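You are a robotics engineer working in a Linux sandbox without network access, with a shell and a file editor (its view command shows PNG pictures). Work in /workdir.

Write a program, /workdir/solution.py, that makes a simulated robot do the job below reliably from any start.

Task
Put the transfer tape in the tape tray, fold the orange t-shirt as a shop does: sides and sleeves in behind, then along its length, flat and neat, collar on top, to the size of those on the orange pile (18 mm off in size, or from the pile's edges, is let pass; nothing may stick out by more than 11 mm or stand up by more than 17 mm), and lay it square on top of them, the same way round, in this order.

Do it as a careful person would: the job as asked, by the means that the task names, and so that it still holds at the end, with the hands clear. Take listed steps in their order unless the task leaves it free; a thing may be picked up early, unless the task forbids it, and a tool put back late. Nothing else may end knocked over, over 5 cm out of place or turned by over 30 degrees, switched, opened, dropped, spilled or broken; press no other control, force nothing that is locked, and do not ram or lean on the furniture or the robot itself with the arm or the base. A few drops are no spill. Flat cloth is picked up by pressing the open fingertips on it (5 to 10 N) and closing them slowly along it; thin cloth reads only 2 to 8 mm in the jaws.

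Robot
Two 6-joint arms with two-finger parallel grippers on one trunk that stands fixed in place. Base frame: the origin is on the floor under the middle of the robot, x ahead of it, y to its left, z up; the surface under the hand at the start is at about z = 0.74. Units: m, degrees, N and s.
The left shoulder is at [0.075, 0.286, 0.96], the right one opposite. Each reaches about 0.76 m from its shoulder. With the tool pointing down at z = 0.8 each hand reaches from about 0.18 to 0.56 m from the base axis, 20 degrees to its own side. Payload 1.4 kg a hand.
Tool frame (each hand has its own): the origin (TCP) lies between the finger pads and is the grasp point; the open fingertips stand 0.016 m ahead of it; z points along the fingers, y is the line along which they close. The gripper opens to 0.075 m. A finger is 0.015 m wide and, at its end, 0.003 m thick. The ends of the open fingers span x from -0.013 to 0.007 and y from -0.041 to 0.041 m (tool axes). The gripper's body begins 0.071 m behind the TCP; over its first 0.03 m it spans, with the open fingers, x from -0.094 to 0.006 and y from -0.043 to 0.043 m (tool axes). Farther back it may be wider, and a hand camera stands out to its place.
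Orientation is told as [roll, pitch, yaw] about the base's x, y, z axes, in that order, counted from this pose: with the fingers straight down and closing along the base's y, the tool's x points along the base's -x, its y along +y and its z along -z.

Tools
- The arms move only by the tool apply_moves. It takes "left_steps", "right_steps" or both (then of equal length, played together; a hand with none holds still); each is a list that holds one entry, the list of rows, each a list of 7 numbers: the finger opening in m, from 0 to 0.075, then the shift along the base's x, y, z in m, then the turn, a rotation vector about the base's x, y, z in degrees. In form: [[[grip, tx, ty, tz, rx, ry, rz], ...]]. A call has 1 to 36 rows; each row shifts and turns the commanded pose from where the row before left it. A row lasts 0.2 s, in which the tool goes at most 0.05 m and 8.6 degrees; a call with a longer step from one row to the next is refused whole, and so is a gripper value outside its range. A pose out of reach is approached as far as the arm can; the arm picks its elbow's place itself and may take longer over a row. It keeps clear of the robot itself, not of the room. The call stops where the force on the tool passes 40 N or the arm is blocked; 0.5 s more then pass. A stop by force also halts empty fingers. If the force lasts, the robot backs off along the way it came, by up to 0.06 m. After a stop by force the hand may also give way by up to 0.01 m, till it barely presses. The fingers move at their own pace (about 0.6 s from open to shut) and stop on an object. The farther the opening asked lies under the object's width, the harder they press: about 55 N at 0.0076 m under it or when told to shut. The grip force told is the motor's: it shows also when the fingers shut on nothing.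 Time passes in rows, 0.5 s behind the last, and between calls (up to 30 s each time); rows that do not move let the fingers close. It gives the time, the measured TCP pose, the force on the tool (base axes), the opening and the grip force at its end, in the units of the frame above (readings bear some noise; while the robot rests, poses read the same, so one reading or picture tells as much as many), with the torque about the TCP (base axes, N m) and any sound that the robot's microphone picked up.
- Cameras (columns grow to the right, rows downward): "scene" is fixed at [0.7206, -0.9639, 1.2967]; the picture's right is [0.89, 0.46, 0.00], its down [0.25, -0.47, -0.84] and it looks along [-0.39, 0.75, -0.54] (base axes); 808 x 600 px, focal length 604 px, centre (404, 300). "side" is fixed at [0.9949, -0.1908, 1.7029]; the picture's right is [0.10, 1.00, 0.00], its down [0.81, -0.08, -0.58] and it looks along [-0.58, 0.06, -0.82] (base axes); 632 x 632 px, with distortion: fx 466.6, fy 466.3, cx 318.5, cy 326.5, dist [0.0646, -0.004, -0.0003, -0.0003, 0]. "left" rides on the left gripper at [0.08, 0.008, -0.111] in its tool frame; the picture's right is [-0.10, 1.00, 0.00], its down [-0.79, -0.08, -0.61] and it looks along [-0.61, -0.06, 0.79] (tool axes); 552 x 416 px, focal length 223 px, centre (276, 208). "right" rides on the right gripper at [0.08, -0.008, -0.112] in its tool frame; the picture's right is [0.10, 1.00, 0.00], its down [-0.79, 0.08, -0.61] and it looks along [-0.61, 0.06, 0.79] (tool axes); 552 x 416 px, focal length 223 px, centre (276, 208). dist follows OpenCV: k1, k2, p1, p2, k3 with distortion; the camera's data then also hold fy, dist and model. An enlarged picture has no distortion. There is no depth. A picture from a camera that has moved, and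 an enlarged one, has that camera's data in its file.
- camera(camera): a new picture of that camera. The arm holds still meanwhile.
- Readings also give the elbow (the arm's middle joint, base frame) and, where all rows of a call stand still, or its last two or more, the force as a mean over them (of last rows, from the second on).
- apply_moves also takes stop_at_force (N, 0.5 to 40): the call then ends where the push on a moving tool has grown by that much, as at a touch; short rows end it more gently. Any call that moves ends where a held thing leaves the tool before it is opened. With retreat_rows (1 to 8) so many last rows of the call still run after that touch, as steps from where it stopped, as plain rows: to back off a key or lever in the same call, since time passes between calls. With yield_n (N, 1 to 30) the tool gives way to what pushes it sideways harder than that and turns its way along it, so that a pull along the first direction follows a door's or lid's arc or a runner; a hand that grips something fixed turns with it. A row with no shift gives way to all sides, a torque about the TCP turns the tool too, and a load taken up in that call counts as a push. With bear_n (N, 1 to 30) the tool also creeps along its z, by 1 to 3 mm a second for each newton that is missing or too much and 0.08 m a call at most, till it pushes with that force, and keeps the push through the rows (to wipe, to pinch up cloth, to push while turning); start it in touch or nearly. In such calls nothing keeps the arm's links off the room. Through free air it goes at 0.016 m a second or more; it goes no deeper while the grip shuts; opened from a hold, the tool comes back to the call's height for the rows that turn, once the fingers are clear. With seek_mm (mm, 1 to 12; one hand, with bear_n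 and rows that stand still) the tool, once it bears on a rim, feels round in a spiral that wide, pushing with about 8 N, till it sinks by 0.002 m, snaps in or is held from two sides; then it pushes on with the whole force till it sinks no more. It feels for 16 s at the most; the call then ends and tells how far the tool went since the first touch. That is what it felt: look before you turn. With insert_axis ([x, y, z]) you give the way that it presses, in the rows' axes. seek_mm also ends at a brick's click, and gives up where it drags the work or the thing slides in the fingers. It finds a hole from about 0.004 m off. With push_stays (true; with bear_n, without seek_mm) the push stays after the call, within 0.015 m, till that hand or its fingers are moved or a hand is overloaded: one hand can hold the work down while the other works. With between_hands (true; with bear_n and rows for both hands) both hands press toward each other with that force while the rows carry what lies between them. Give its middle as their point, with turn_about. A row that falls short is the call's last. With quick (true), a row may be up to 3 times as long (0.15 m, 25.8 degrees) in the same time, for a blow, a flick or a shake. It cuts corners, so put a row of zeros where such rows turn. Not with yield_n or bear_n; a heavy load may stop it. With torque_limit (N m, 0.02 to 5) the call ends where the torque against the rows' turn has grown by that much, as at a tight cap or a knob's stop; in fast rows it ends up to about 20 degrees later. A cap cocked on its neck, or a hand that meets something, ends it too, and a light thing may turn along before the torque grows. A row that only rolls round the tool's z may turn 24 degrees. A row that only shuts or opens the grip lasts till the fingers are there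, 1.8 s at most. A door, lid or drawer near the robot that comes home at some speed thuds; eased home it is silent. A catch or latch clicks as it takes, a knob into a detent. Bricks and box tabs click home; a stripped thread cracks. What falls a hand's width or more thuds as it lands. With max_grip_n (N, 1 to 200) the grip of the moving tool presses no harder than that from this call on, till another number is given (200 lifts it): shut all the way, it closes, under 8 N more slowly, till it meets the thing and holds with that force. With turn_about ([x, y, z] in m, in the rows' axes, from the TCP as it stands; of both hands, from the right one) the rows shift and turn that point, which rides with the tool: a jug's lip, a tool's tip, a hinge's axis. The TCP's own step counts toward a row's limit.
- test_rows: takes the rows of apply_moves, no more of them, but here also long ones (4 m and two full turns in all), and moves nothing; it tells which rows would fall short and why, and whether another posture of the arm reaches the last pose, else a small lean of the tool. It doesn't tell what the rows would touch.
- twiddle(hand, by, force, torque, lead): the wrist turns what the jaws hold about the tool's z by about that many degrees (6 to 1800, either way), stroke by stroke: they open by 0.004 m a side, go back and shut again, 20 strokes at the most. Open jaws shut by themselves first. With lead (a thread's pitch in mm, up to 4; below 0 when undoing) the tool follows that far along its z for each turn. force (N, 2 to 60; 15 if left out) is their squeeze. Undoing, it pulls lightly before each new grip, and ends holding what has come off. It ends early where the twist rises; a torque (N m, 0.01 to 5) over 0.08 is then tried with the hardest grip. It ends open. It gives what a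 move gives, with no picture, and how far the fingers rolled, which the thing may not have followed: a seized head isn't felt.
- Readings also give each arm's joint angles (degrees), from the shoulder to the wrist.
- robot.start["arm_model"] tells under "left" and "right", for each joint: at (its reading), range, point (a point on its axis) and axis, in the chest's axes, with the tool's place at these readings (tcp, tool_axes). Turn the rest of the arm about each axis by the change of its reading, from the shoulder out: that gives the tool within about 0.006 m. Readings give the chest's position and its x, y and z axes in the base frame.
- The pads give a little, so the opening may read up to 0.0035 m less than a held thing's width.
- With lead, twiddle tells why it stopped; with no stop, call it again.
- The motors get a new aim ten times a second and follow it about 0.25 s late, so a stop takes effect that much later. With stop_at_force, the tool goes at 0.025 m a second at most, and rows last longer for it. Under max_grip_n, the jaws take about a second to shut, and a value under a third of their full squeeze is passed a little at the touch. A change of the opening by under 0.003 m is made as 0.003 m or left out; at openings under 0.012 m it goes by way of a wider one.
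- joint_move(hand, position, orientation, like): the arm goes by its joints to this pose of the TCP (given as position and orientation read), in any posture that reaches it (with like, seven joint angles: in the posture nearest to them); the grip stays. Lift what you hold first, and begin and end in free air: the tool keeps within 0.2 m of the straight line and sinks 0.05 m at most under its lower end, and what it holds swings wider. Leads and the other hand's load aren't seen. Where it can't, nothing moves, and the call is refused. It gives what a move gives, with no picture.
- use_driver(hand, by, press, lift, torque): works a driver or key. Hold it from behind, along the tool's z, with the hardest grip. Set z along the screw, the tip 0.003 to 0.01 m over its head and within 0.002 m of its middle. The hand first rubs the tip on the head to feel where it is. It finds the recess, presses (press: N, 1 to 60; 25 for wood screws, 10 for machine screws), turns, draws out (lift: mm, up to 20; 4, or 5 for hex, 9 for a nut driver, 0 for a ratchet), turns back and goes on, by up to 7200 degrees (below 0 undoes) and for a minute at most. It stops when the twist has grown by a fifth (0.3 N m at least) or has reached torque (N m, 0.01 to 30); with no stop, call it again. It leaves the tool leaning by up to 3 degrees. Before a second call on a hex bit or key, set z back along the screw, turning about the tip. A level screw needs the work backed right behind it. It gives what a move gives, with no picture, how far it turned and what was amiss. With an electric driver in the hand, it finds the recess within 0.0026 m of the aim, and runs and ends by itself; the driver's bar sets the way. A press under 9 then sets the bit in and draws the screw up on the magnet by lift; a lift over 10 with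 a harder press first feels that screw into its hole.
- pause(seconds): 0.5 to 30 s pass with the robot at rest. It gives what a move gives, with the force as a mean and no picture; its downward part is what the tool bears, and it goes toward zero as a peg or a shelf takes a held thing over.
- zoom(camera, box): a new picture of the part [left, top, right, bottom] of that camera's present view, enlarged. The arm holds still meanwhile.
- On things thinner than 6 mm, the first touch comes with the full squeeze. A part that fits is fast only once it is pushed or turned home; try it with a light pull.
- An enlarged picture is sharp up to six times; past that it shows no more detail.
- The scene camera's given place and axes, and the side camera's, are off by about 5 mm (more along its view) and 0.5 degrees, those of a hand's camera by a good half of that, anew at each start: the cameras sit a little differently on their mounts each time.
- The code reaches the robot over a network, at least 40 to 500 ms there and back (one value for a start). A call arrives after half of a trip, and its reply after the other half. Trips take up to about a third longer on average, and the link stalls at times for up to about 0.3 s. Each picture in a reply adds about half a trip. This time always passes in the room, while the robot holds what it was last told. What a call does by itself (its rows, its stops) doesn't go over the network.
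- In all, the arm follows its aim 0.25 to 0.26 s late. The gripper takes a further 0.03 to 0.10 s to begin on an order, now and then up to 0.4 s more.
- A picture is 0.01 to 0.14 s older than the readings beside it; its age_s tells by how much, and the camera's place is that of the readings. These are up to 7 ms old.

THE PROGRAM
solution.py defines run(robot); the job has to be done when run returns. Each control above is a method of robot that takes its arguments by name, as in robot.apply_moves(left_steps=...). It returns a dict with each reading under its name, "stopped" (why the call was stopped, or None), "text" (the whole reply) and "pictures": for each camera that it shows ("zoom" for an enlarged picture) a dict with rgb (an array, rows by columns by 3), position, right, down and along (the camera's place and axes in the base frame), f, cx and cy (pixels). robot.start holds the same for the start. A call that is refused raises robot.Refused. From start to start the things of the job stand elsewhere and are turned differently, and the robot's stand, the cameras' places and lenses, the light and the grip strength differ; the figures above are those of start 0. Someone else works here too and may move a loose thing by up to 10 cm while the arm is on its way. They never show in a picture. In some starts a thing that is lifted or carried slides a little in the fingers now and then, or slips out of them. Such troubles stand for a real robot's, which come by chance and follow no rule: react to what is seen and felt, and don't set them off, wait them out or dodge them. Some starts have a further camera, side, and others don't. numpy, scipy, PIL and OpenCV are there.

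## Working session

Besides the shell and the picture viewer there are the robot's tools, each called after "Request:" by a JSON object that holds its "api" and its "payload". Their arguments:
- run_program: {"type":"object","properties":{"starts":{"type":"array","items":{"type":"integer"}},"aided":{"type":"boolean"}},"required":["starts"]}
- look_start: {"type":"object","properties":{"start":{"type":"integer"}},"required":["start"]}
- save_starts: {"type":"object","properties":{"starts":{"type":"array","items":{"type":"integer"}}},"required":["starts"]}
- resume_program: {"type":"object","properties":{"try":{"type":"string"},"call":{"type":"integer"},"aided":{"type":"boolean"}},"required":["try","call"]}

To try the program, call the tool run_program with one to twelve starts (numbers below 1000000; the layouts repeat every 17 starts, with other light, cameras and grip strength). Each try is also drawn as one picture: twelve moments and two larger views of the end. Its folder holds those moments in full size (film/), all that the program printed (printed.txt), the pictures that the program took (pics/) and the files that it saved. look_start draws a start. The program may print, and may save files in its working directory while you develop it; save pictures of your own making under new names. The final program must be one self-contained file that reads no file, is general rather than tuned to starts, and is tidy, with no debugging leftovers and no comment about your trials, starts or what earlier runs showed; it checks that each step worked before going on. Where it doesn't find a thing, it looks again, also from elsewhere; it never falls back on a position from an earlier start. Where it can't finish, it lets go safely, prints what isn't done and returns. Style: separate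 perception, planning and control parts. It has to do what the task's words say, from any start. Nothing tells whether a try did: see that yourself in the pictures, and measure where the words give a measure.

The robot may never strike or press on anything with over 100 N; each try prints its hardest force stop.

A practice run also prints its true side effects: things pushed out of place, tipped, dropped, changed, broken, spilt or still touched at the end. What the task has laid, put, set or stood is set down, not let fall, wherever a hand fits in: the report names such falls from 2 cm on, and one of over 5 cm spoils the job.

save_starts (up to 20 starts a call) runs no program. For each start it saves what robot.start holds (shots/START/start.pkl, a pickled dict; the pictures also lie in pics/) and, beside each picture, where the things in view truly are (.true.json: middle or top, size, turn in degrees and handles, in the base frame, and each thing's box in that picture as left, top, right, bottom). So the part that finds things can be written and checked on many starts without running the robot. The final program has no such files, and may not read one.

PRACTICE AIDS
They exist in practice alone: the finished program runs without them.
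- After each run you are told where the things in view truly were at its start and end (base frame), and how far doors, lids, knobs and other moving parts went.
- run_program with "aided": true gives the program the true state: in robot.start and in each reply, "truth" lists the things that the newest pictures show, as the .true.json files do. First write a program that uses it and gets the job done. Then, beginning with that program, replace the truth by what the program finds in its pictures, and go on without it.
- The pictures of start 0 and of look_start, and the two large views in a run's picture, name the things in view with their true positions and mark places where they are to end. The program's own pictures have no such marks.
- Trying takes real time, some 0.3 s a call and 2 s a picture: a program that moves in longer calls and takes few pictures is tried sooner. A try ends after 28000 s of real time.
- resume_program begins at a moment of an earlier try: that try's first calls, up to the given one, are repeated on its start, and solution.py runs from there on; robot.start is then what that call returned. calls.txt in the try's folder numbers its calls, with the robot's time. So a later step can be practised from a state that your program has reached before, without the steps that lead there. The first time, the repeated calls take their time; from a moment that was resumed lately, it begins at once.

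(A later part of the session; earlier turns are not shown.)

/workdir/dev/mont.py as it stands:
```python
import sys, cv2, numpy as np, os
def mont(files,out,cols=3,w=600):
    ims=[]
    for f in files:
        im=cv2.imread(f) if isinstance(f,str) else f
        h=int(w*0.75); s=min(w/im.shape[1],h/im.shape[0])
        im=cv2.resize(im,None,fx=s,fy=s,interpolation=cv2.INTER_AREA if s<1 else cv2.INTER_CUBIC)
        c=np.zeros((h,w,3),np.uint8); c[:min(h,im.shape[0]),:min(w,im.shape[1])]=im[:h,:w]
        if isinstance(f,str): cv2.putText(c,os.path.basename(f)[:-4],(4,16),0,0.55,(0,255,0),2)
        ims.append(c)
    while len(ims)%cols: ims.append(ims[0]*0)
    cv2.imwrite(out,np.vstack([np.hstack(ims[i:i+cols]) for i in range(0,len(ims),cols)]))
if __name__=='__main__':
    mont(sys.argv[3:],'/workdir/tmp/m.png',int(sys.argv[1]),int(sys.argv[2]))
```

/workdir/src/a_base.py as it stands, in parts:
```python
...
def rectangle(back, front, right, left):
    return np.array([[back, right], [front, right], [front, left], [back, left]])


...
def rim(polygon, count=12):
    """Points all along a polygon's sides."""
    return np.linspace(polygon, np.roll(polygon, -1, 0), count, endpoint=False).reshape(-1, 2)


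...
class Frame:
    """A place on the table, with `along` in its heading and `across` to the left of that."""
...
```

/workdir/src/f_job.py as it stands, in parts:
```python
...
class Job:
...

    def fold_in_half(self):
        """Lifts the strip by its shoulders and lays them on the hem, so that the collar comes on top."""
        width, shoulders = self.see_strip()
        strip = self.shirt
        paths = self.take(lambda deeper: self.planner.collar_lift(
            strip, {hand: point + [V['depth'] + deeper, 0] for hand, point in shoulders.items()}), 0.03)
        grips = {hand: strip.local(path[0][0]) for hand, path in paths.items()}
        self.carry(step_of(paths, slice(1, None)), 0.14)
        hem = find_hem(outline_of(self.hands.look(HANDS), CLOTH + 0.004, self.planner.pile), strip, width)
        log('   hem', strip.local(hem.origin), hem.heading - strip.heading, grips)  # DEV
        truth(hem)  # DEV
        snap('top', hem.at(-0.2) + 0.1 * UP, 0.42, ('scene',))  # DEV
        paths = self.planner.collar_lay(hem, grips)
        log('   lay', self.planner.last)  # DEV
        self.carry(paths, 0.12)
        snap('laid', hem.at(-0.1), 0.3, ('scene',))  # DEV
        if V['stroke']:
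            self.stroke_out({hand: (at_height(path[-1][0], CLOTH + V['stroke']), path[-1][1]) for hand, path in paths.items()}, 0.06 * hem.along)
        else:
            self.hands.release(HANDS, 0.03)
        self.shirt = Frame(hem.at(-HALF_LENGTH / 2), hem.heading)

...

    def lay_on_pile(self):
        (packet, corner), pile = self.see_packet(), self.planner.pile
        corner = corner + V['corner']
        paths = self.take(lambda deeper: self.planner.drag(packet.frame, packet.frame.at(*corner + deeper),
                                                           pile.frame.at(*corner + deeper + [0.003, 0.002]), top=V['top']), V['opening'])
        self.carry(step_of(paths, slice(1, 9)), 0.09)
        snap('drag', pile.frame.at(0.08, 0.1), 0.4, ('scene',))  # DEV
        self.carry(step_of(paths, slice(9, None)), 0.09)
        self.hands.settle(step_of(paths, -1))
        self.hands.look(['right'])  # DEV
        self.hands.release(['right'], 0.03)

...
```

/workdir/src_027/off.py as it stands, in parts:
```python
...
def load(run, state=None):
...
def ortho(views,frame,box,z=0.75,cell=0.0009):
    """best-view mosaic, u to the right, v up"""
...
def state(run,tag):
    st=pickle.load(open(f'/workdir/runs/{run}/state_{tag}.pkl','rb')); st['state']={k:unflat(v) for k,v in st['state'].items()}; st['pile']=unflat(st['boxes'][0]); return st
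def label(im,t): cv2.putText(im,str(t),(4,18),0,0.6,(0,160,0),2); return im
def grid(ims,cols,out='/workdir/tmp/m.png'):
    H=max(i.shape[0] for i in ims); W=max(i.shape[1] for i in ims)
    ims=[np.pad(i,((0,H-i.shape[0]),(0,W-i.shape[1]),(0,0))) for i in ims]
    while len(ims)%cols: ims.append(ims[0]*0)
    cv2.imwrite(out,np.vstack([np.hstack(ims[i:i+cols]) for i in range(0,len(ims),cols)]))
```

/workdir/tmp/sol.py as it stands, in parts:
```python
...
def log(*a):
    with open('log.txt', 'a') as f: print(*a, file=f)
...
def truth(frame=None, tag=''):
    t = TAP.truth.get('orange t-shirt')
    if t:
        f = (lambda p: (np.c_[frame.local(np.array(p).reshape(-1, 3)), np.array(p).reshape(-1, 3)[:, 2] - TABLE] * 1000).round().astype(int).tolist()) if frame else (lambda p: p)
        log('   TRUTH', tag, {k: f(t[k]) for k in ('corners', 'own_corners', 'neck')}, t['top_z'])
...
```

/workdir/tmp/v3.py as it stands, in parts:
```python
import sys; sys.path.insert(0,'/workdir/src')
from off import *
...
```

Request:
{"api": "run_program", "payload": {"starts": [312,313,314,315,316,317,318,319,320,321,322,323], "aided": true}}

```text
start 312: the program ran to its end; ended at 426 s after 258 calls; force stops 0; side effects: none; picture: runs/028_start312/film.png
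truly, at the start (base frame, m): transfer tape middle [0.664, -0.461, 0.75], turned -137.0 degrees; tape tray top [0.55, 0.3, 0.744], turned -90.0 degrees; orange t-shirt middle [0.412, -0.116, 0.742], its own corners (two of the hem, then the upper outer ends) [[0.684, -0.28, 0.742], [0.658, 0.084, 0.743], [0.266, 0.149, 0.742], [0.305, -0.398, 0.743]], the middle of its top edge [0.188, -0.131, 0.742], 100% lying open; folded orange t-shirt middle [0.391, -0.541, 0.771], turned -69.0 degrees; folded orange t-shirt middle [0.394, -0.545, 0.75], turned -72.0 degrees; tape tray middle [0.55, 0.3, 0.754], turned -90.0 degrees
truly, at the end (base frame, m): transfer tape middle [0.54, 0.295, 0.754], turned -44.0 degrees; tape tray top [0.55, 0.3, 0.744], turned -90.0 degrees; orange t-shirt middle [0.361, -0.534, 0.793], its own corners (two of the hem, then the upper outer ends) [[0.464, -0.449, 0.792], [0.481, -0.498, 0.792], [0.366, -0.518, 0.787], [0.339, -0.539, 0.797]], the middle of its top edge [0.457, -0.49, 0.789], 28% lying open; tape tray middle [0.55, 0.3, 0.754], turned -90.0 degrees

start 313: the program ran to its end; ended at 434 s after 261 calls; force stops 0; side effects: none; picture: runs/028_start313/film.png
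truly, at the start (base frame, m): transfer tape middle [0.439, -0.358, 0.75], turned -157.0 degrees; tape tray top [0.5, 0.3, 0.744], turned -90.0 degrees; orange t-shirt middle [0.418, -0.103, 0.742], its own corners (two of the hem, then the upper outer ends) [[0.674, -0.29, 0.742], [0.681, 0.074, 0.743], [0.297, 0.174, 0.743], [0.286, -0.375, 0.743]], the middle of its top edge [0.194, -0.099, 0.742], 100% lying open; folded orange t-shirt middle [0.32, -0.545, 0.771], turned -82.0 degrees; folded orange t-shirt middle [0.322, -0.548, 0.75], turned -85.0 degrees; tape tray middle [0.5, 0.3, 0.754], turned -90.0 degrees
truly, at the end (base frame, m): transfer tape middle [0.496, 0.297, 0.754], turned -68.0 degrees; tape tray top [0.5, 0.3, 0.744], turned -90.0 degrees; orange t-shirt middle [0.304, -0.54, 0.793], its own corners (two of the hem, then the upper outer ends) [[0.423, -0.487, 0.79], [0.435, -0.561, 0.796], [0.317, -0.531, 0.794], [0.271, -0.548, 0.787]], the middle of its top edge [0.415, -0.532, 0.787], 29% lying open; tape tray middle [0.5, 0.3, 0.754], turned -90.0 degrees

start 314: the program ran to its end; ended at 245 s after 174 calls; force stops 0; side effects: camp tee is still touched; picture: runs/028_start314/film.png
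truly, at the start (base frame, m): transfer tape middle [0.534, -0.359, 0.75], turned -86.0 degrees; tape tray top [0.55, 0.5, 0.744], turned -90.0 degrees; orange t-shirt middle [0.475, 0.08, 0.742], its own corners (two of the hem, then the upper outer ends) [[0.741, -0.094, 0.742], [0.728, 0.27, 0.743], [0.339, 0.35, 0.743], [0.357, -0.199, 0.743]], the middle of its top edge [0.251, 0.072, 0.742], 100% lying open; folded orange t-shirt middle [0.322, -0.356, 0.771], turned -84.0 degrees; folded orange t-shirt middle [0.324, -0.36, 0.75], turned -86.0 degrees
truly, at the end (base frame, m): transfer tape middle [0.539, 0.5, 0.754], turned 31.0 degrees; tape tray top [0.55, 0.5, 0.744], turned -90.0 degrees; orange t-shirt middle [0.435, 0.046, 0.748], its own corners (two of the hem, then the upper outer ends) [[0.583, 0.259, 0.749], [0.584, 0.203, 0.752], [0.309, -0.073, 0.769], [0.424, -0.078, 0.746]], the middle of its top edge [0.308, -0.114, 0.742], 48% lying open; folded orange t-shirt middle [0.322, -0.356, 0.771], turned -84.0 degrees; folded orange t-shirt middle [0.324, -0.36, 0.75], turned -86.0 degrees; mailer leaflet middle [0.871, 0.18, 0.873], turned 90.0 degrees
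truly, parts that move: blue mailer tuck flap turns from 90 (shut) to 0 (open) degrees: -0 at the start, -0 to -0 on the way, -0 at the end

start 315: the program ran to its end; ended at 193 s after 137 calls; force stops 0; side effects: camp tee is still touched; picture: runs/028_start315/film.png
truly, at the start (base frame, m): transfer tape middle [0.56, -0.242, 0.75], turned 8.0 degrees; tape tray top [0.5, 0.5, 0.744], turned -90.0 degrees; orange t-shirt middle [0.417, 0.114, 0.742], its own corners (two of the hem, then the upper outer ends) [[0.688, -0.051, 0.742], [0.665, 0.313, 0.743], [0.273, 0.38, 0.743], [0.308, -0.167, 0.743]], the middle of its top edge [0.193, 0.1, 0.742], 100% lying open; folded orange t-shirt middle [0.347, -0.329, 0.771], turned -95.0 degrees; folded orange t-shirt middle [0.344, -0.342, 0.75], turned -98.0 degrees; tape tray middle [0.5, 0.5, 0.754], turned -90.0 degrees
truly, at the end (base frame, m): transfer tape middle [0.493, 0.496, 0.754], turned 103.0 degrees; tape tray top [0.5, 0.5, 0.744], turned -90.0 degrees; orange t-shirt middle [0.628, 0.033, 0.977], its own corners (two of the hem, then the upper outer ends) [[0.634, 0.289, 1.068], [0.672, 0.238, 0.847], [0.63, -0.091, 0.761], [0.674, -0.072, 0.977]], the middle of its top edge [0.654, -0.153, 1.038], 21% lying open; mailer leaflet middle [0.821, 0.18, 0.873], turned 90.0 degrees
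truly, parts that move: blue mailer tuck flap turns from 90 (shut) to 0 (open) degrees: -0 at the start, -0 to -0 on the way, -0 at the end

start 316: the program ran to its end; ended at 438 s after 262 calls; force stops 0; side effects: none; picture: runs/028_start316/film.png
truly, at the start (base frame, m): transfer tape middle [0.537, -0.424, 0.75], turned -27.0 degrees; tape tray top [0.5, 0.4, 0.744], turned -90.0 degrees; orange t-shirt middle [0.416, 0.002, 0.742], its own corners (two of the hem, then the upper outer ends) [[0.653, -0.209, 0.742], [0.695, 0.153, 0.743], [0.322, 0.289, 0.743], [0.259, -0.256, 0.743]], the middle of its top edge [0.194, 0.028, 0.742], 100% lying open; folded orange t-shirt middle [0.291, -0.441, 0.771], turned -93.0 degrees; folded orange t-shirt middle [0.289, -0.453, 0.75], turned -96.0 degrees; tape tray middle [0.5, 0.4, 0.754], turned -90.0 degrees
truly, at the end (base frame, m): transfer tape middle [0.496, 0.397, 0.754], turned 79.0 degrees; tape tray top [0.5, 0.4, 0.744], turned -90.0 degrees; orange t-shirt middle [0.275, -0.438, 0.793], its own corners (two of the hem, then the upper outer ends) [[0.417, -0.413, 0.793], [0.409, -0.494, 0.798], [0.289, -0.453, 0.787], [0.273, -0.429, 0.795]], the middle of its top edge [0.38, -0.436, 0.787], 31% lying open; tape tray middle [0.5, 0.4, 0.754], turned -90.0 degrees
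truly, parts that move: blue mailer tuck flap turns from 90 (shut) to 0 (open) degrees: -0 at the start, -0 to -0 on the way, -0 at the end

start 317: the program ran to its end; ended at 211 s after 136 calls; force stops 0; side effects: camp tee is still touched; picture: runs/028_start317/film.png
truly, at the start (base frame, m): transfer tape middle [0.533, -0.294, 0.75], turned 25.0 degrees; tape tray top [0.5, 0.5, 0.744], turned -90.0 degrees; orange t-shirt middle [0.422, 0.114, 0.742], its own corners (two of the hem, then the upper outer ends) [[0.7, -0.04, 0.742], [0.661, 0.323, 0.743], [0.267, 0.373, 0.743], [0.325, -0.172, 0.743]], the middle of its top edge [0.199, 0.09, 0.742], 100% lying open; folded orange t-shirt middle [0.288, -0.376, 0.771], turned -90.0 degrees; folded orange t-shirt middle [0.285, -0.384, 0.75], turned -92.0 degrees
truly, at the end (base frame, m): transfer tape middle [0.495, 0.499, 0.754], turned 129.0 degrees; tape tray top [0.5, 0.5, 0.744], turned -90.0 degrees; orange t-shirt middle [0.331, 0.007, 0.744], its own corners (two of the hem, then the upper outer ends) [[0.257, 0.259, 0.748], [0.464, 0.271, 0.742], [0.572, -0.108, 0.741], [0.364, -0.12, 0.748]], the middle of its top edge [0.312, -0.215, 0.742], 78% lying open; tape tray middle [0.5, 0.5, 0.754], turned -90.0 degrees; mailer leaflet middle [0.821, 0.18, 0.873], turned 90.0 degrees; folded orange t-shirt middle [0.288, -0.376, 0.771], turned -90.0 degrees; folded orange t-shirt middle [0.285, -0.384, 0.75], turned -92.0 degrees

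start 318: the program ran to its end; ended at 369 s after 264 calls; force stops 0; side effects: none; picture: runs/028_start318/film.png
truly, at the start (base frame, m): transfer tape middle [0.655, -0.387, 0.75], turned 60.0 degrees; tape tray top [0.55, 0.35, 0.744], turned -90.0 degrees; orange t-shirt middle [0.466, -0.048, 0.742], its own corners (two of the hem, then the upper outer ends) [[0.723, -0.234, 0.742], [0.728, 0.13, 0.743], [0.344, 0.228, 0.743], [0.335, -0.32, 0.743]], the middle of its top edge [0.242, -0.044, 0.742], 100% lying open; folded orange t-shirt middle [0.41, -0.479, 0.771], turned -91.0 degrees; folded orange t-shirt middle [0.408, -0.489, 0.75], turned -93.0 degrees; tape tray middle [0.55, 0.35, 0.754], turned -90.0 degrees
truly, at the end (base frame, m): transfer tape middle [0.54, 0.349, 0.754], turned 156.0 degrees; tape tray top [0.55, 0.35, 0.744], turned -90.0 degrees; orange t-shirt middle [0.4, -0.469, 0.795], its own corners (two of the hem, then the upper outer ends) [[0.526, -0.434, 0.79], [0.518, -0.5, 0.792], [0.407, -0.506, 0.79], [0.423, -0.403, 0.791]], the middle of its top edge [0.505, -0.477, 0.79], 28% lying open; tape tray middle [0.55, 0.35, 0.754], turned -90.0 degrees
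truly, parts that move: blue mailer tuck flap turns from 90 (shut) to 0 (open) degrees: -0 at the start, -0 to -0 on the way, -0 at the end

start 319: the program ran to its end; ended at 62 s after 61 calls; force stops 0; side effects: none; picture: runs/028_start319/film.png
truly, at the start (base frame, m): transfer tape middle [0.59, -0.311, 0.75], turned -2.0 degrees; tape tray top [0.55, 0.35, 0.744], turned -90.0 degrees; orange t-shirt middle [0.43, -0.042, 0.742], its own corners (two of the hem, then the upper outer ends) [[0.7, -0.209, 0.742], [0.679, 0.155, 0.743], [0.288, 0.225, 0.743], [0.319, -0.323, 0.743]], the middle of its top edge [0.206, -0.054, 0.742], 100% lying open; folded orange t-shirt middle [0.406, -0.517, 0.771], turned -87.0 degrees; folded orange t-shirt middle [0.405, -0.524, 0.75], turned -90.0 degrees; tape tray middle [0.55, 0.35, 0.754], turned -90.0 degrees
truly, at the end (base frame, m): transfer tape middle [0.59, -0.311, 0.75], turned -2.0 degrees; orange t-shirt middle [0.43, -0.042, 0.742], its own corners (two of the hem, then the upper outer ends) [[0.7, -0.209, 0.742], [0.679, 0.155, 0.743], [0.288, 0.225, 0.743], [0.319, -0.323, 0.743]], the middle of its top edge [0.206, -0.054, 0.742], 100% lying open; tape tray middle [0.55, 0.35, 0.754], turned -90.0 degrees; folded orange t-shirt middle [0.406, -0.517, 0.771], turned -87.0 degrees; folded orange t-shirt middle [0.405, -0.524, 0.75], turned -90.0 degrees

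start 320: the program ran to its end; ended at 220 s after 169 calls; force stops 0; side effects: none; picture: runs/028_start320/film.png
truly, at the start (base frame, m): transfer tape middle [0.665, -0.256, 0.75], turned 87.0 degrees; tape tray top [0.5, 0.5, 0.744], turned -90.0 degrees; orange t-shirt middle [0.412, 0.091, 0.742], its own corners (two of the hem, then the upper outer ends) [[0.681, -0.076, 0.742], [0.661, 0.288, 0.743], [0.27, 0.358, 0.743], [0.301, -0.19, 0.743]], the middle of its top edge [0.188, 0.079, 0.742], 100% lying open; folded orange t-shirt middle [0.313, -0.324, 0.771], turned -67.0 degrees; folded orange t-shirt middle [0.315, -0.329, 0.75], turned -70.0 degrees; tape tray middle [0.5, 0.5, 0.754], turned -90.0 degrees
truly, at the end (base frame, m): transfer tape middle [0.495, 0.496, 0.754], turned -179.0 degrees; orange t-shirt middle [0.274, 0.126, 0.748], its own corners (two of the hem, then the upper outer ends) [[0.256, 0.381, 0.755], [0.325, 0.371, 0.759], [0.281, 0.0, 0.762], [0.341, -0.006, 0.747]], the middle of its top edge [0.27, -0.097, 0.742], 51% lying open; folded orange t-shirt middle [0.313, -0.324, 0.771], turned -67.0 degrees; folded orange t-shirt middle [0.315, -0.329, 0.75], turned -70.0 degrees
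truly, parts that move: blue mailer tuck flap turns from 90 (shut) to 0 (open) degrees: -0 at the start, -0 to -0 on the way, -0 at the end

start 321: the program ran to its end; ended at 369 s after 265 calls; force stops 0; side effects: none; picture: runs/028_start321/film.png
truly, at the start (base frame, m): transfer tape middle [0.636, -0.384, 0.75], turned 175.0 degrees; tape tray top [0.55, 0.35, 0.744], turned -90.0 degrees; orange t-shirt middle [0.456, -0.03, 0.742], its own corners (two of the hem, then the upper outer ends) [[0.703, -0.228, 0.742], [0.727, 0.136, 0.743], [0.347, 0.253, 0.742], [0.312, -0.295, 0.743]], the middle of its top edge [0.232, -0.015, 0.742], 100% lying open; folded orange t-shirt middle [0.402, -0.482, 0.771], turned -102.0 degrees; folded orange t-shirt middle [0.399, -0.494, 0.75], turned -104.0 degrees; tape tray middle [0.55, 0.35, 0.754], turned -90.0 degrees
truly, at the end (base frame, m): transfer tape middle [0.547, 0.349, 0.754], turned -94.0 degrees; tape tray top [0.55, 0.35, 0.744], turned -90.0 degrees; orange t-shirt middle [0.415, -0.506, 0.79], its own corners (two of the hem, then the upper outer ends) [[0.536, -0.509, 0.771], [0.508, -0.574, 0.787], [0.469, -0.487, 0.789], [0.417, -0.557, 0.795]], the middle of its top edge [0.521, -0.549, 0.783], 27% lying open; tape tray middle [0.55, 0.35, 0.754], turned -90.0 degrees

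start 322: the program ran to its end; ended at 441 s after 254 calls; force stops 0; side effects: none; picture: runs/028_start322/film.png
truly, at the start (base frame, m): transfer tape middle [0.552, -0.37, 0.75], turned -41.0 degrees; tape tray top [0.5, 0.35, 0.744], turned -90.0 degrees; orange t-shirt middle [0.429, -0.032, 0.742], its own corners (two of the hem, then the upper outer ends) [[0.687, -0.217, 0.742], [0.69, 0.148, 0.743], [0.305, 0.244, 0.743], [0.3, -0.305, 0.743]], the middle of its top edge [0.205, -0.03, 0.742], 100% lying open; folded orange t-shirt middle [0.287, -0.458, 0.771], turned -101.0 degrees; folded orange t-shirt middle [0.283, -0.471, 0.75], turned -104.0 degrees; tape tray middle [0.5, 0.35, 0.754], turned -90.0 degrees
truly, at the end (base frame, m): transfer tape middle [0.49, 0.346, 0.754], turned 47.0 degrees; tape tray top [0.5, 0.35, 0.744], turned -90.0 degrees; orange t-shirt middle [0.274, -0.475, 0.79], its own corners (two of the hem, then the upper outer ends) [[0.416, -0.488, 0.777], [0.382, -0.555, 0.797], [0.297, -0.512, 0.786], [0.272, -0.326, 0.743]], the middle of its top edge [0.368, -0.505, 0.787], 31% lying open; tape tray middle [0.5, 0.35, 0.754], turned -90.0 degrees

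start 323: the program ran to its end; ended at 407 s after 259 calls; force stops 0; side effects: none; picture: runs/028_start323/film.png
truly, at the start (base frame, m): transfer tape middle [0.602, -0.542, 0.75], turned -166.0 degrees; tape tray top [0.5, 0.3, 0.744], turned -90.0 degrees; orange t-shirt middle [0.42, -0.09, 0.742], its own corners (two of the hem, then the upper outer ends) [[0.691, -0.255, 0.742], [0.667, 0.109, 0.743], [0.276, 0.176, 0.743], [0.311, -0.372, 0.743]], the middle of its top edge [0.196, -0.104, 0.742], 100% lying open; folded orange t-shirt middle [0.277, -0.566, 0.771], turned -91.0 degrees; tape tray middle [0.5, 0.3, 0.754], turned -90.0 degrees; folded orange t-shirt middle [0.275, -0.576, 0.75], turned -94.0 degrees
truly, at the end (base frame, m): transfer tape middle [0.493, 0.301, 0.754], turned -64.0 degrees; tape tray top [0.5, 0.3, 0.744], turned -90.0 degrees; orange t-shirt middle [0.253, -0.556, 0.793], its own corners (two of the hem, then the upper outer ends) [[0.389, -0.519, 0.797], [0.386, -0.58, 0.797], [0.264, -0.593, 0.791], [0.23, -0.514, 0.791]], the middle of its top edge [0.354, -0.549, 0.787], 28% lying open; tape tray middle [0.5, 0.3, 0.754], turned -90.0 degrees
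```

```bash
cd /workdir/runs; for r in 028_start3{14,15,17,19,20}; do echo == $r; grep -vE '^  File|^    |^Trace' $r/log.txt | tail -9 | cut -c1-230; grep -E '^  File' $r/log.txt | tail -3; done
```

```text
== 028_start314
   NOTE 167 ['left hand out of reach, approached as far as the arm can: row 10 (row 10: the arm would meet the other arm; short by 0.019 m and 3.0 degrees)', 'right hand out of reach, approached as far as the arm can: row 10 (row 
   travel held up 0.09297684962606444
   NOTE 168 ['left hand out of reach, approached as far as the arm can: row 1 (row 1: the arm would meet the other arm; short by 0.012 m and 1.0 degrees)']
   NOTE 171 ['right hand out of reach, approached as far as the arm can: row 12 (row 12: the arm would meet the other arm; short by 0.021 m and 1.0 degrees)']
   NOTE 172 ['right hand out of reach, approached as far as the arm can: row 1 (row 1: the arm would meet the other arm; short by 0.016 m and 0.0 degrees)']
   NOTE 173 ['right hand out of reach, approached as far as the arm can: row 2 (row 2: the arm would meet the other arm; short by 0.016 m and 0.0 degrees)']
   NOTE 174 ['right hand out of reach, approached as far as the arm can: row 1 (row 1: the arm would meet the other arm; short by 0.006 m and 0.0 degrees)']
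<run_path>.Trouble: a hand does not get to its place

  File "solution.py", line 1021, in pinch
  File "solution.py", line 1007, in press
  File "solution.py", line 983, in settle
== 028_start315
== CHECKPOINT turn_across call 130 t=171 rt=239
   plan (np.float64(0.09594157148196114), array([ 2., 45.,  3., 17., 49.,  3.]))
   over [1.9 0.3 9.9] [ 1.5 -0.1  9.7]
   bear [ 4.1 -0.1 -0.3] [ 3.4  1.6 -1.7]
   shut [ 5.1  0.4 -0.1] [ 3.5  1.1 -1.8] [0.0017, 0.0039]
   lift [0.1 1.1 4.6] [-1.4  0.3  0.8] [0.0017, 0.0039]
   carried [ 1.2 -4.4 -7.8] [ 0.7  3.4 -3.9] [0.0014, 0.0036]
<run_path>.Trouble: the cloth slipped from the fingers

  File "solution.py", line 1424, in main
  File "solution.py", line 1233, in fold_first_side
  File "solution.py", line 1202, in carry
== 028_start317
   carried [-2.4 -5.4  4.2] [-3.3  2.2 16.7] [0.0036, 0.0036]
   carried [6.2 1.4 1.2] [12.3  0.8 -8.3] [0.0034, 0.0034]
== CHECKPOINT fold_first_side call 124 t=192 rt=549
   seen [ 0.3064 -0.2179  0.742 ] 93.0 0.9347486
flipped [ 0.3043 -0.2159  0.742 ] 92.10023828334435 near [0.     0.1021] 91.80551813328799 hem [ 0.4827 -0.1816] sleeve [ 0.1041 -0.2853]
   TRUTH  {'corners': [[98, -271, 1], [481, -177, 2], [473, 99, 13], [12, 92, 13]], 'own_corners': [[476, 30, 8], [481, -177, 2], [98, -271, 1], [94, -63, 8]], 'neck': [[1, -8, 2]]} 0.761
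   plan (np.float64(0.1095203966772762), array([0., 0., 0., 8., 7., 9.]))
<run_path>.Trouble: a hand does not get to its place

  File "solution.py", line 1021, in pinch
  File "solution.py", line 1007, in press
  File "solution.py", line 983, in settle
== 028_start319
{'diag': 40, 'psi': 70, 'lean': 10, 'stroke': 0.016, 'depth': 0.023, 'inset': 0.016, 'sleeve': (0.016, 0.016, -14, 50, 0, 15), 'hem': (-135, -205, 0), 'corner': array([0.006, 0.016]), 'opening': 0.05, 'top': 0.06}
shirt [ 0.2061 -0.0539  0.742 ] 3.0443876919438937 [0.5 0.9 0.4 1.5 1.2 1.  0.7 0.8 0.8 0.5 0.8 0.3 0.6 0.5 0.8 0.6 0.8 0.8] [[-0.3, -2.8, 1.5, 5.9, -0.6, -2.3, 0.0, 1.6, -1.8, 4.0, 1.7, 8.0, 0.3, -1.7, -0.6, 0.2, 0.1, -0.1, 22.8,
<run_path>.Trouble: the pile is not to be seen

  File "solution.py", line 1424, in main
  File "solution.py", line 1098, in survey
  File "solution.py", line 1079, in search
== 028_start320
   lift [-2.2  2.7  4.3] [ 0.6 -3.2  5.5] [0.0026, 0.0026]
   carried [ 3.7 -2.8  4.3] [2.9 4.1 8.7] [0.0026, 0.0023]
== CHECKPOINT fold_second_side call 147 t=192 rt=480
   seen [ 0.2531 -0.0972  0.742 ] 87.32396200431725 0.82073706
   seen [ 0.2531 -0.1012  0.742 ] 87.32396200431725 0.82426274
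   seen [ 0.2531 -0.0972  0.742 ] 87.32396200431725 0.86515844
   seen [ 0.2531 -0.0972  0.742 ] 87.32396200431725 0.8674543
<run_path>.Trouble: the shirt does not lie as it should

  File "solution.py", line 1271, in turn_strip
  File "solution.py", line 1264, in see_strip
  File "solution.py", line 1181, in see_cloth
```

```bash
cd /workdir/src; cat > ../tmp/v4.py <<'E'
import sys; sys.path.insert(0,'/workdir/src')
from off import *
R=sys.argv[1]; mode=sys.argv[2]; ims=[]
for d in sorted(glob.glob(f'/workdir/runs/{R}_start*')):
    run=os.path.basename(d); k=int(run.split('start')[1])
    try:
        arms,views=load(run); L=open(d+'/log.txt').read()
        if mode=='strip':
            st=state(run,'fold_second_side'); c=st['calls']; vs=[v for v in views if c<v.call<c+10]
            im=ortho(vs,st['state']['shirt'],(-0.04,0.51,-0.135,0.135),0.748,0.0009)
        elif mode=='packet':
            st=state(run,'fold_in_half'); c=st['calls']; vs=[v for v in views if c<v.call][:3]
            im=ortho(vs,st['state']['shirt'],(-0.16,0.16,-0.16,0.16),0.757,0.0008)
        elif mode in('drop','end'):
            st=state(run,'lay_on_pile'); c=st['calls']; vs=[v for v in views if c<v.call]; vs=vs[:3] if mode=='drop' else vs[-4:-1]
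            t=views[18].truth['folded orange t-shirt']; T=Frame(t['centre'],t['yaw']+90); cell=0.0008
            im=ortho(vs,T,(-0.17,0.17,-0.16,0.16),0.79,cell)
            for p in rim(rectangle(-.122,.122,-.1075,.1075),30): cv2.circle(im,(int((p[0]+.17)/cell),int((.16-p[1])/cell)),1,(0,255,0),-1)
        ims.append(label(im,k))
    except Exception as e: print(k,repr(e)[:80])
grid(ims,3 if mode=='strip' else 4)
E
python3 ../tmp/v4.py 028 strip; cd ../runs; for r in 028_start*; do echo $r $(sed -n '/^flipped/,/CHECKPOINT fold_second/p' $r/log.txt | grep -c shut) $(grep -m1 taper $r/log.txt) $(grep -m1 '^strip' $r/log.txt | cut -c48-) $(grep -m1 -A1 '^strip' $r/log.txt | tail -1 | sed 's/.*neck//'); done
```

```text
315 FileNotFoundError(2, 'No such file or directory')
317 FileNotFoundError(2, 'No such file or directory')
319 FileNotFoundError(2, 'No such file or directory')
028_start312 1 taper -0.4 66 width 0.2048 {'left': array([0.008 , 0.0902]), 'right': array([ 0.0052, -0.0856])} ': [[1, 3, 2]]} 0.771
028_start313 1 taper 0.6 09 width 0.2074 {'left': array([0.0066, 0.0861]), 'right': array([ 0.0083, -0.0856])} ': [[2, -4, 2]]} 0.771
028_start314 1 taper -0.9 25 width 0.1883 {'left': array([0.0077, 0.0811]), 'right': array([ 0.0033, -0.0916])} ': [[-1, -5, 2]]} 0.78
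028_start315 0
028_start316 1 taper 0.4 2 width 0.2154 {'left': array([0.0092, 0.096 ]), 'right': array([ 0.024 , -0.0979])} ': [[4, 8, 2]]} 0.784
028_start317 0
028_start318 1 taper 0.9 9 width 0.2044 {'left': array([0.0077, 0.0848]), 'right': array([ 0.0053, -0.0837])} ': [[2, -6, 2]]} 0.772
028_start319 0
028_start320 1
028_start321 1 taper 1.2 98 width 0.2100 {'left': array([0.0119, 0.0897]), 'right': array([ 0.0059, -0.0846])} ': [[1, -3, 2]]} 0.764
028_start322 1 taper -0.2 08 width 0.2035 {'left': array([0.0075, 0.0885]), 'right': array([ 0.0051, -0.0843])} ': [[2, 5, 2]]} 0.768
028_start323 1 taper -2.7 45 width 0.1871 {'left': array([0.009, 0.081]), 'right': array([-0.0024, -0.0744])} ': [[1, -10, 2]]} 0.771
```

View /workdir/tmp/m.png

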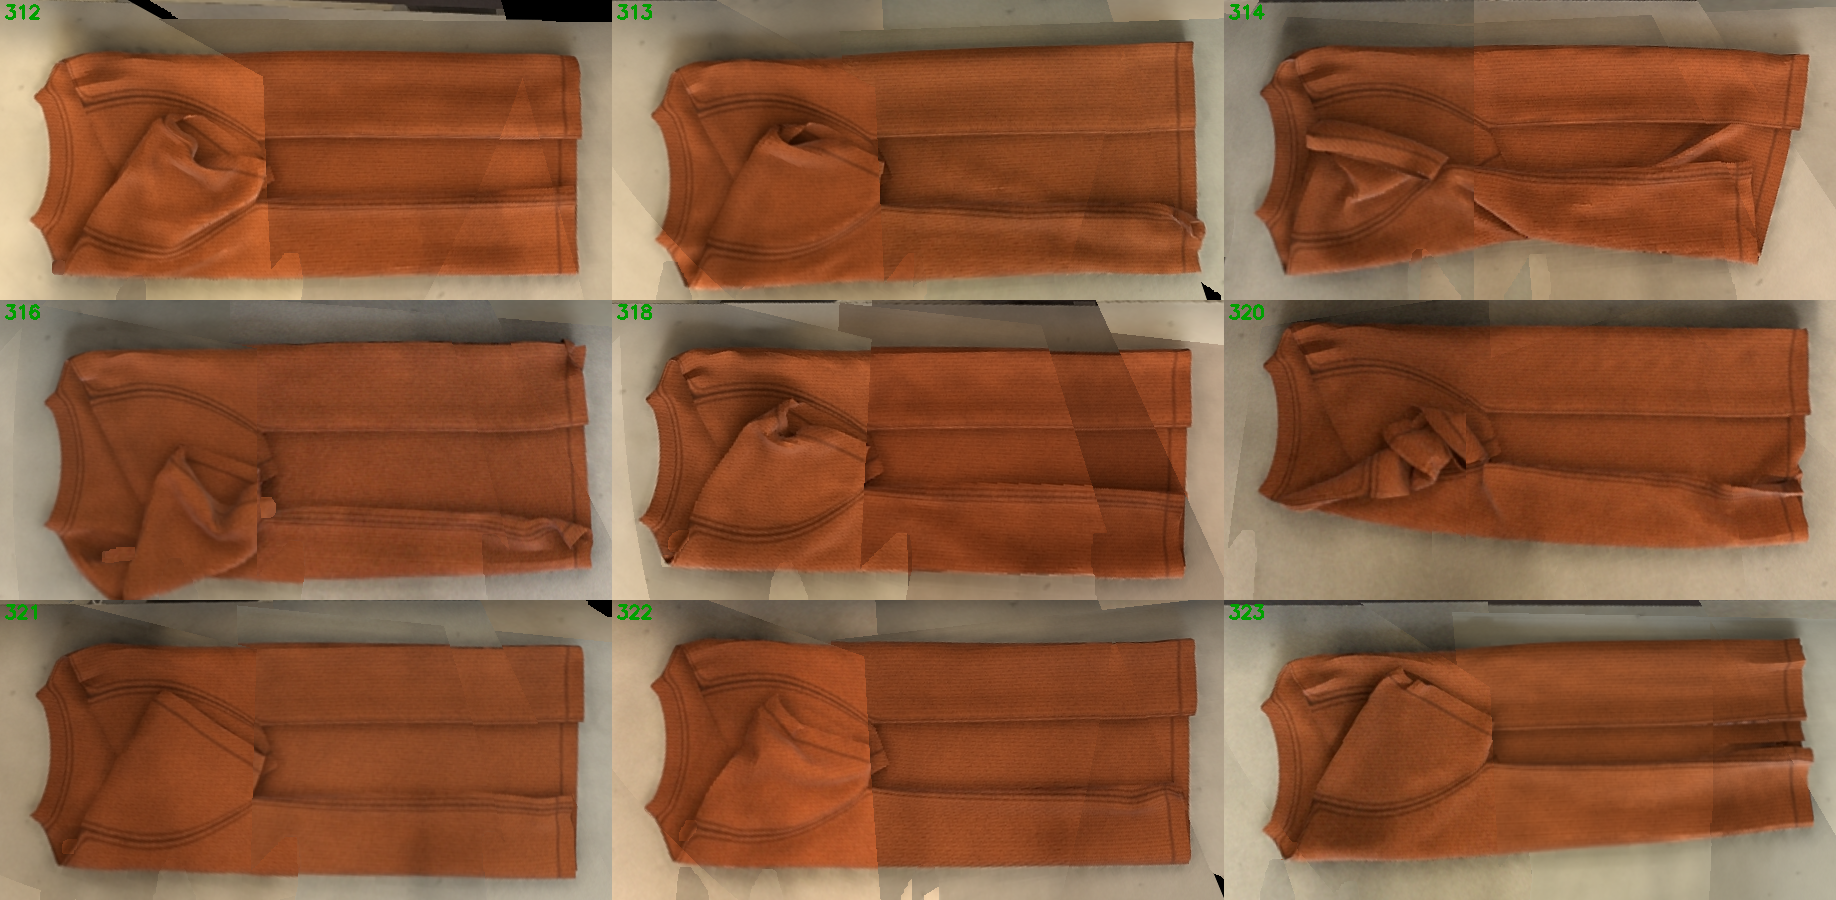

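```bash
cd /workdir/src; python3 ../tmp/v4.py 028 packet >/dev/null; cp ../tmp/m.png ../tmp/m1.png;  python3 ../tmp/v4.py 028 drop >/dev/null; cp ../tmp/m.png ../tmp/m2.png; cd ../runs; for r in 028_start3{14,20}; do echo == $r;  sed -n '/^flipped/,/CHECKPOINT fold_second/p' $r/log.txt | cut -c1-200; done; for r in 028_start3{12,13,16,18,21,22,23}; do echo == $r; sed -n '/CHECKPOINT turn_strip/,$p' $r/log.txt | grep -E "lift |NOTE|hem |^packet|OFF|PILE|slid|TRUTH in" | cut -c1-190 | sed 's/.own_corners.*\]\], .neck/ neck/'; done
```

```text
== 028_start314
flipped [ 0.28   -0.1888  0.742 ] 88.8037752601884 near [0.     0.0956] 89.92480064962177 hem [ 0.4829 -0.1839] sleeve [ 0.0998 -0.2828]
   TRUTH  {'corners': [[94, -272, 2], [481, -180, 13], [478, 104, 15], [6, 78, 12]], 'own_corners': [[484, 36, 9], [481, -180, 2], [94, -272, 2], [104, -72, 7]], 'neck': [[2, -6, 2]]} 0.763
   plan (np.float64(0.08751268522505518), array([0., 0., 0., 4., 4., 5.]))
   over [-0.7  0.5  8.5] [0.7 0.  9.4]
   bear [ 0.1 -0.  -0.6] [ 2.1 -0.5 -1.9]
   shut [ 0.6  1.5 -0.4] [ 2.7 -0.7 -1.4] [0.0023, 0.0021]
   lift [-4.   1.4  4.7] [-1.7 -4.   2.8] [0.0023, 0.0021]
   carried [ 4.9 -0.1  3.6] [4.5 1.  5.7] [0.0023, 0.0021]
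== CHECKPOINT fold_second_side call 138 t=196 rt=520
== 028_start320
flipped [ 0.2805 -0.1051  0.742 ] 89.95535163365861 near [0.    0.095] 90.32396200431725 hem [ 0.4825 -0.1808] sleeve [ 0.1043 -0.2799]
   TRUTH  {'corners': [[96, -270, 2], [480, -178, 2], [477, 93, 14], [6, 82, 12]], 'own_corners': [[480, 16, 14], [480, -178, 2], [96, -270, 2], [93, -74, 8]], 'neck': [[2, -2, 2]]} 0.76
   plan (np.float64(0.2061583882542184), array([ 0.,  0.,  0., 13., 24., 30.]))
   over [0.  0.2 9.3] [-0.5 -0.9 10. ]
   bear [ 1.7  0.5 -0.5] [2.5 1.4 1.2]
   shut [ 3.4  3.6 -0.5] [5.  1.  1.3] [0.0026, 0.0026]
   lift [-2.2  2.7  4.3] [ 0.6 -3.2  5.5] [0.0026, 0.0026]
   carried [ 3.7 -2.8  4.3] [2.9 4.1 8.7] [0.0026, 0.0023]
== CHECKPOINT fold_second_side call 147 t=192 rt=480
== 028_start312
   lift [0.6 0.3 7.8] [-2.5  2.1  7.5] [0.0035, 0.0029]
   hem [ 0.2235 -0.0203] -0.5948604244181013 {'left': array([0.0274, 0.0928]), 'right': array([ 0.0225, -0.0811])}
packet [ 0.3978 -0.1674  0.742 ] 48.63962529490996 turned 1.946617098518601 [0.2415 0.2163 0.765 ] [-0.1162 -0.0973]
   packet slide (np.float64(0.0), array([0., 0., 0.])) [ 0.3978 -0.1533  0.742 ] 66.35599807796154
   slid [ 0.4 -4.1  5.7]
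packet [ 0.3973 -0.16    0.742 ] 60.91937186972373 turned -5.436626208237811 [0.2398 0.2175 0.765 ] [-0.1157 -0.0969]
   lift [-0.2  4.8 12.2] [0.0067]
   PILE [ 0.391 -0.541  0.742] 21.0
   TRUTH in true pile frame {'corners': [[113, -58, 44], [93, 127, 31], [-130, 99, 40], [-111, -100, 48]],  neck': 
   OFF [-0.009   0.0171] 7.549854265275833
   slid [-2.4  9.   5.9]
   PILE [ 0.391 -0.541  0.742] 21.0
   TRUTH in true pile frame {'corners': [[113, -58, 44], [93, 127, 31], [-130, 99, 40], [-111, -100, 47]],  neck': 
   OFF [-0.009   0.0171] 7.549854265275833
== 028_start313
   lift [1.7 0.1 8.6] [-3.4 -0.2  8.4] [0.0019, 0.0032]
   hem [ 0.2197 -0.019 ] 0.33291550201398934 {'left': array([0.0301, 0.0926]), 'right': array([ 0.0285, -0.0802])}
packet [ 0.4022 -0.1285  0.742 ] 46.97120515858251 turned -1.1087148957974904 [0.2513 0.2319 0.765 ] [-0.1143 -0.1155]
   packet slide (np.float64(0.0), array([0., 0., 0.])) [ 0.4219 -0.1721  0.742 ] 52.49812167204894
   slid [-3.   5.   5.5]
packet [ 0.4168 -0.1634  0.742 ] 52.85252381246377 turned 0.35440214041483387 [0.2501 0.2321 0.765 ] [-0.1198 -0.1152]
   lift [-0.1  1.9 12.3] [0.0042]
   PILE [ 0.32  -0.545  0.742] 7.0
   TRUTH in true pile frame {'corners': [[121, -81, 51], [102, 123, 46], [-127, 97, 55], [-113, -101, 46]],  neck':
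   OFF [-0.0044  0.0094] 5.19315069425511
   slid [ 0.1  4.8 10.1]
   PILE [ 0.32  -0.545  0.742] 7.0
   TRUTH in true pile frame {'corners': [[121, -81, 51], [102, 123, 46], [-127, 97, 56], [-113, -101, 46]],  neck'
   OFF [-0.0044  0.0094] 5.19315069425511
== 028_start316
   lift [ 3.2  1.2 10.6] [-2.8  1.   5.4] [0.0029, 0.0031]
   NOTE 178 ['the left forearm leant on something, up to 6 N']
   hem [ 0.2262 -0.0096] 1.097066917929176 {'left': array([0.0249, 0.0939]), 'right': array([ 0.044 , -0.0955])}
packet [ 0.3801 -0.0543  0.742 ] 51.00373586689963 turned -3.4820705642911562 [0.2512 0.2409 0.765 ] [-0.1151 -0.1194]
   packet slide (np.float64(0.0), array([0., 0., 0.])) [ 0.4707 -0.0997  0.742 ] 41.382127549283496
   slid [-7.7  2.2 -0.1]
packet [ 0.455  -0.0944  0.742 ] 47.49331222177693 turned 6.111184672493437 [0.2488 0.2367 0.765 ] [-0.118  -0.1171]
   lift [-1.9  3.3  8.6] [0.0052]
   PILE [ 0.291 -0.442  0.742] -4.0
   TRUTH in true pile frame {'corners': [[119, 121, 38], [-120, 96, 67], [-112, -110, 56], [129, -83, 43]],  neck
   OFF [0.0041 0.0058] 4.6552561743287395
   slid [ 9.5  0.1 13. ]
   PILE [ 0.291 -0.442  0.742] -4.0
   TRUTH in true pile frame {'corners': [[119, 121, 38], [-119, 96, 67], [-111, -110, 57], [129, -83, 43]], 'own_corners': [[124, 38, 53], [121, -44, 58], [-1, -11, 47], [-19, 12, 55]], 'nec
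   OFF [0.0046 0.0058] 4.653245584093396
== 028_start318
   lift [ 1.6 -0.2  8.8] [-2.9  0.4  6.1] [0.0029, 0.0032]
   hem [ 0.2185 -0.0039] 0.11545555057465862 {'left': array([0.0232, 0.0859]), 'right': array([ 0.0201, -0.0797])}
   NOTE 185 ['right hand out of reach, approached as far as the arm can: row 1 (row 1: the arm would meet the other arm; short by 0.017 m and 6.0 degrees)']
   NOTE 189 ['right hand out of reach, approached as far as the arm can: row 1 (row 1: joint 4 at its end (1 is at the shoulder); short by 0.022 m and 0.0 degrees)']
packet [ 0.3715 -0.099   0.742 ] 56.051894388815526 turned 5.498915353014475 [0.2349 0.2394 0.765 ] [-0.1159 -0.1094]
   packet slide (np.float64(0.005787756624076046), array([0., 8., 0.])) [ 0.5411 -0.1218  0.742 ] 44.92994769679888
   slid [-9.4  1.5  6.9]
packet [ 0.5228 -0.1241  0.742 ] 56.92441654717024 turned 11.994468850371362 [0.2378 0.2316 0.765 ] [-0.1186 -0.099 ]
   lift [ 1.2  7.1 11.3] [0.0043]
   PILE [ 0.41  -0.48   0.742] -1.0
   TRUTH in true pile frame {'corners': [[113, 121, 36], [-103, 111, 41], [-118, -90, 61], [113, -81, 44]],  neck
   OFF [0.0012 0.0153] 0.3763164152001792
   slid [ 6.4  6.5 10.4]
   PILE [ 0.41  -0.48   0.742] -1.0
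   TRUTH in true pile frame {'corners': [[113, 120, 35], [-103, 111, 41], [-118, -91, 61], [113, -81, 44]],  neck
   OFF [0.0012 0.0148] 0.3757980543595689
== 028_start321
   lift [ 1.2 -1.3  9.8] [-4.6  0.8  6.6] [0.0008, 0.0029]
   lift [ 2.7 -1.2  9.1] [-2.6  0.9  7.7] [0.0019, 0.0032]
   hem [ 0.2086 -0.0252] -3.068537869435687 {'left': array([0.0378, 0.0895]), 'right': array([ 0.0333, -0.0796])}
packet [ 0.405  -0.1135  0.742 ] 50.86054578195831 turned 2.2807201125304175 [0.235  0.2204 0.765 ] [-0.1056 -0.1082]
   packet slide (np.float64(0.006199986316235417), array([2., 8., 0.])) [ 0.5523 -0.1497  0.742 ] 33.38969390103284
   slid [-11.1   5.6   7.4]
packet [ 0.5335 -0.1405  0.742 ] 35.27823075249552 turned 1.8885368514626748 [0.234  0.2236 0.765 ] [-0.1041 -0.1102]
   lift [-1.8  3.7  7.7] [0.0034]
   PILE [ 0.402 -0.482  0.742] -12.0
   TRUTH in true pile frame {'corners': [[142, 71, 22], [-73, 98, 60], [-94, -112, 46], [102, -134, 64]],  neck': [
   OFF [ 0.0194 -0.0191] -7.572175552046547
   slid [ 15.2 -14.6   9.6]
   PILE [ 0.402 -0.482  0.742] -12.0
   TRUTH in true pile frame {'corners': [[142, 71, 22], [-76, 98, 56], [-94, -112, 46], [100, -132, 50]],  neck': [
   OFF [ 0.018  -0.0187] -7.441512182848522
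== 028_start322
   lift [ 3.2 -0.6  9.5] [-6.5 -0.8  8.5] [0.0035, 0.0032]
   hem [ 0.22   -0.0033] -2.703280149495896 {'left': array([0.0254, 0.0915]), 'right': array([ 0.0216, -0.0809])}
packet [ 0.3659 -0.1116  0.742 ] 51.177361491860694 turned 2.0544284848856478 [0.2491 0.246  0.765 ] [-0.1177 -0.1119]
   packet slide (np.float64(0.0), array([0., 0., 0.])) [ 0.5041 -0.1361  0.742 ] 34.215310449701406
   slid [-10.1   0.1   6.4]
packet [ 0.4709 -0.1355  0.742 ] 47.208261294979366 turned 12.99295084527796 [0.2563 0.2461 0.765 ] [-0.109  -0.1217]
   lift [-0.4  3.3  9.4] [0.0074]
   PILE [ 0.286 -0.458  0.742] -11.0
   TRUTH in true pile frame {'corners': [[139, 64, 31], [-54, 124, 6], [-114, -119, 49], [113, -121, 14]],  neck
   OFF [ 0.0211 -0.013 ] -9.962741194622431
   slid [ 16.8 -12.5  10. ]
   PILE [ 0.286 -0.458  0.742] -11.0
   TRUTH in true pile frame {'corners': [[139, 64, 31], [-94, 93, 62], [-115, -119, 49], [114, -120, 14]],  neck
   OFF [ 0.0109 -0.0208] -4.964981375590529
== 028_start323
   NOTE 160 ["left hand out of reach, approached as far as the arm can: row 8 (row 8: the arm can't take that pose from this posture; short by 0.004 m and 6.0 degrees)"]
   NOTE 161 ['stopped in row 8 (left hand): the arm was blocked; the commanded pose is now the measured one']
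   lift [2.3 0.1 8.8] [-3.4 -1.6  8.3] [0.0019, 0.0037]
   hem [ 0.2297 -0.0241] 1.2488740234120002 {'left': array([0.0441, 0.0916]), 'right': array([ 0.025 , -0.0609])}
packet [ 0.3936 -0.1553  0.742 ] 51.75291982762525 turned -0.7158224937695508 [0.2513 0.2292 0.765 ] [-0.1105 -0.0973]
   packet slide (np.float64(0.0), array([0., 0., 0.])) [ 0.4314 -0.2116  0.742 ] 44.17900121286971
   slid [-4.1  4.7  8.5]
packet [ 0.4222 -0.2015  0.742 ] 48.619004454160375 turned 4.440003241290668 [0.2525 0.2294 0.765 ] [-0.1096 -0.0942]
   lift [-0.8  4.  11.2] [0.0067]
   PILE [ 0.277 -0.567  0.742] -1.0
   TRUTH in true pile frame {'corners': [[117, -78, 44], [103, 122, 37], [-128, 96, 59], [-110, -99, 54]], 'own_corners': [[111, 51, 57], [109, -11, 57], [-13, -25, 51], [-48, 53, 51]], 'nec
   OFF [-0.0044  0.0102] 5.331710772977981
   slid [2.9 2.5 6.5]
   PILE [ 0.277 -0.567  0.742] -1.0
   TRUTH in true pile frame {'corners': [[117, -78, 44], [103, 122, 38], [-127, 96, 61], [-110, -99, 54]], 'own_corners': [[111, 50, 57], [109, -11, 57], [-13, -26, 51], [-48, 52, 51]], 'nec
   OFF [-0.0042  0.0102] 5.275179914911931
```

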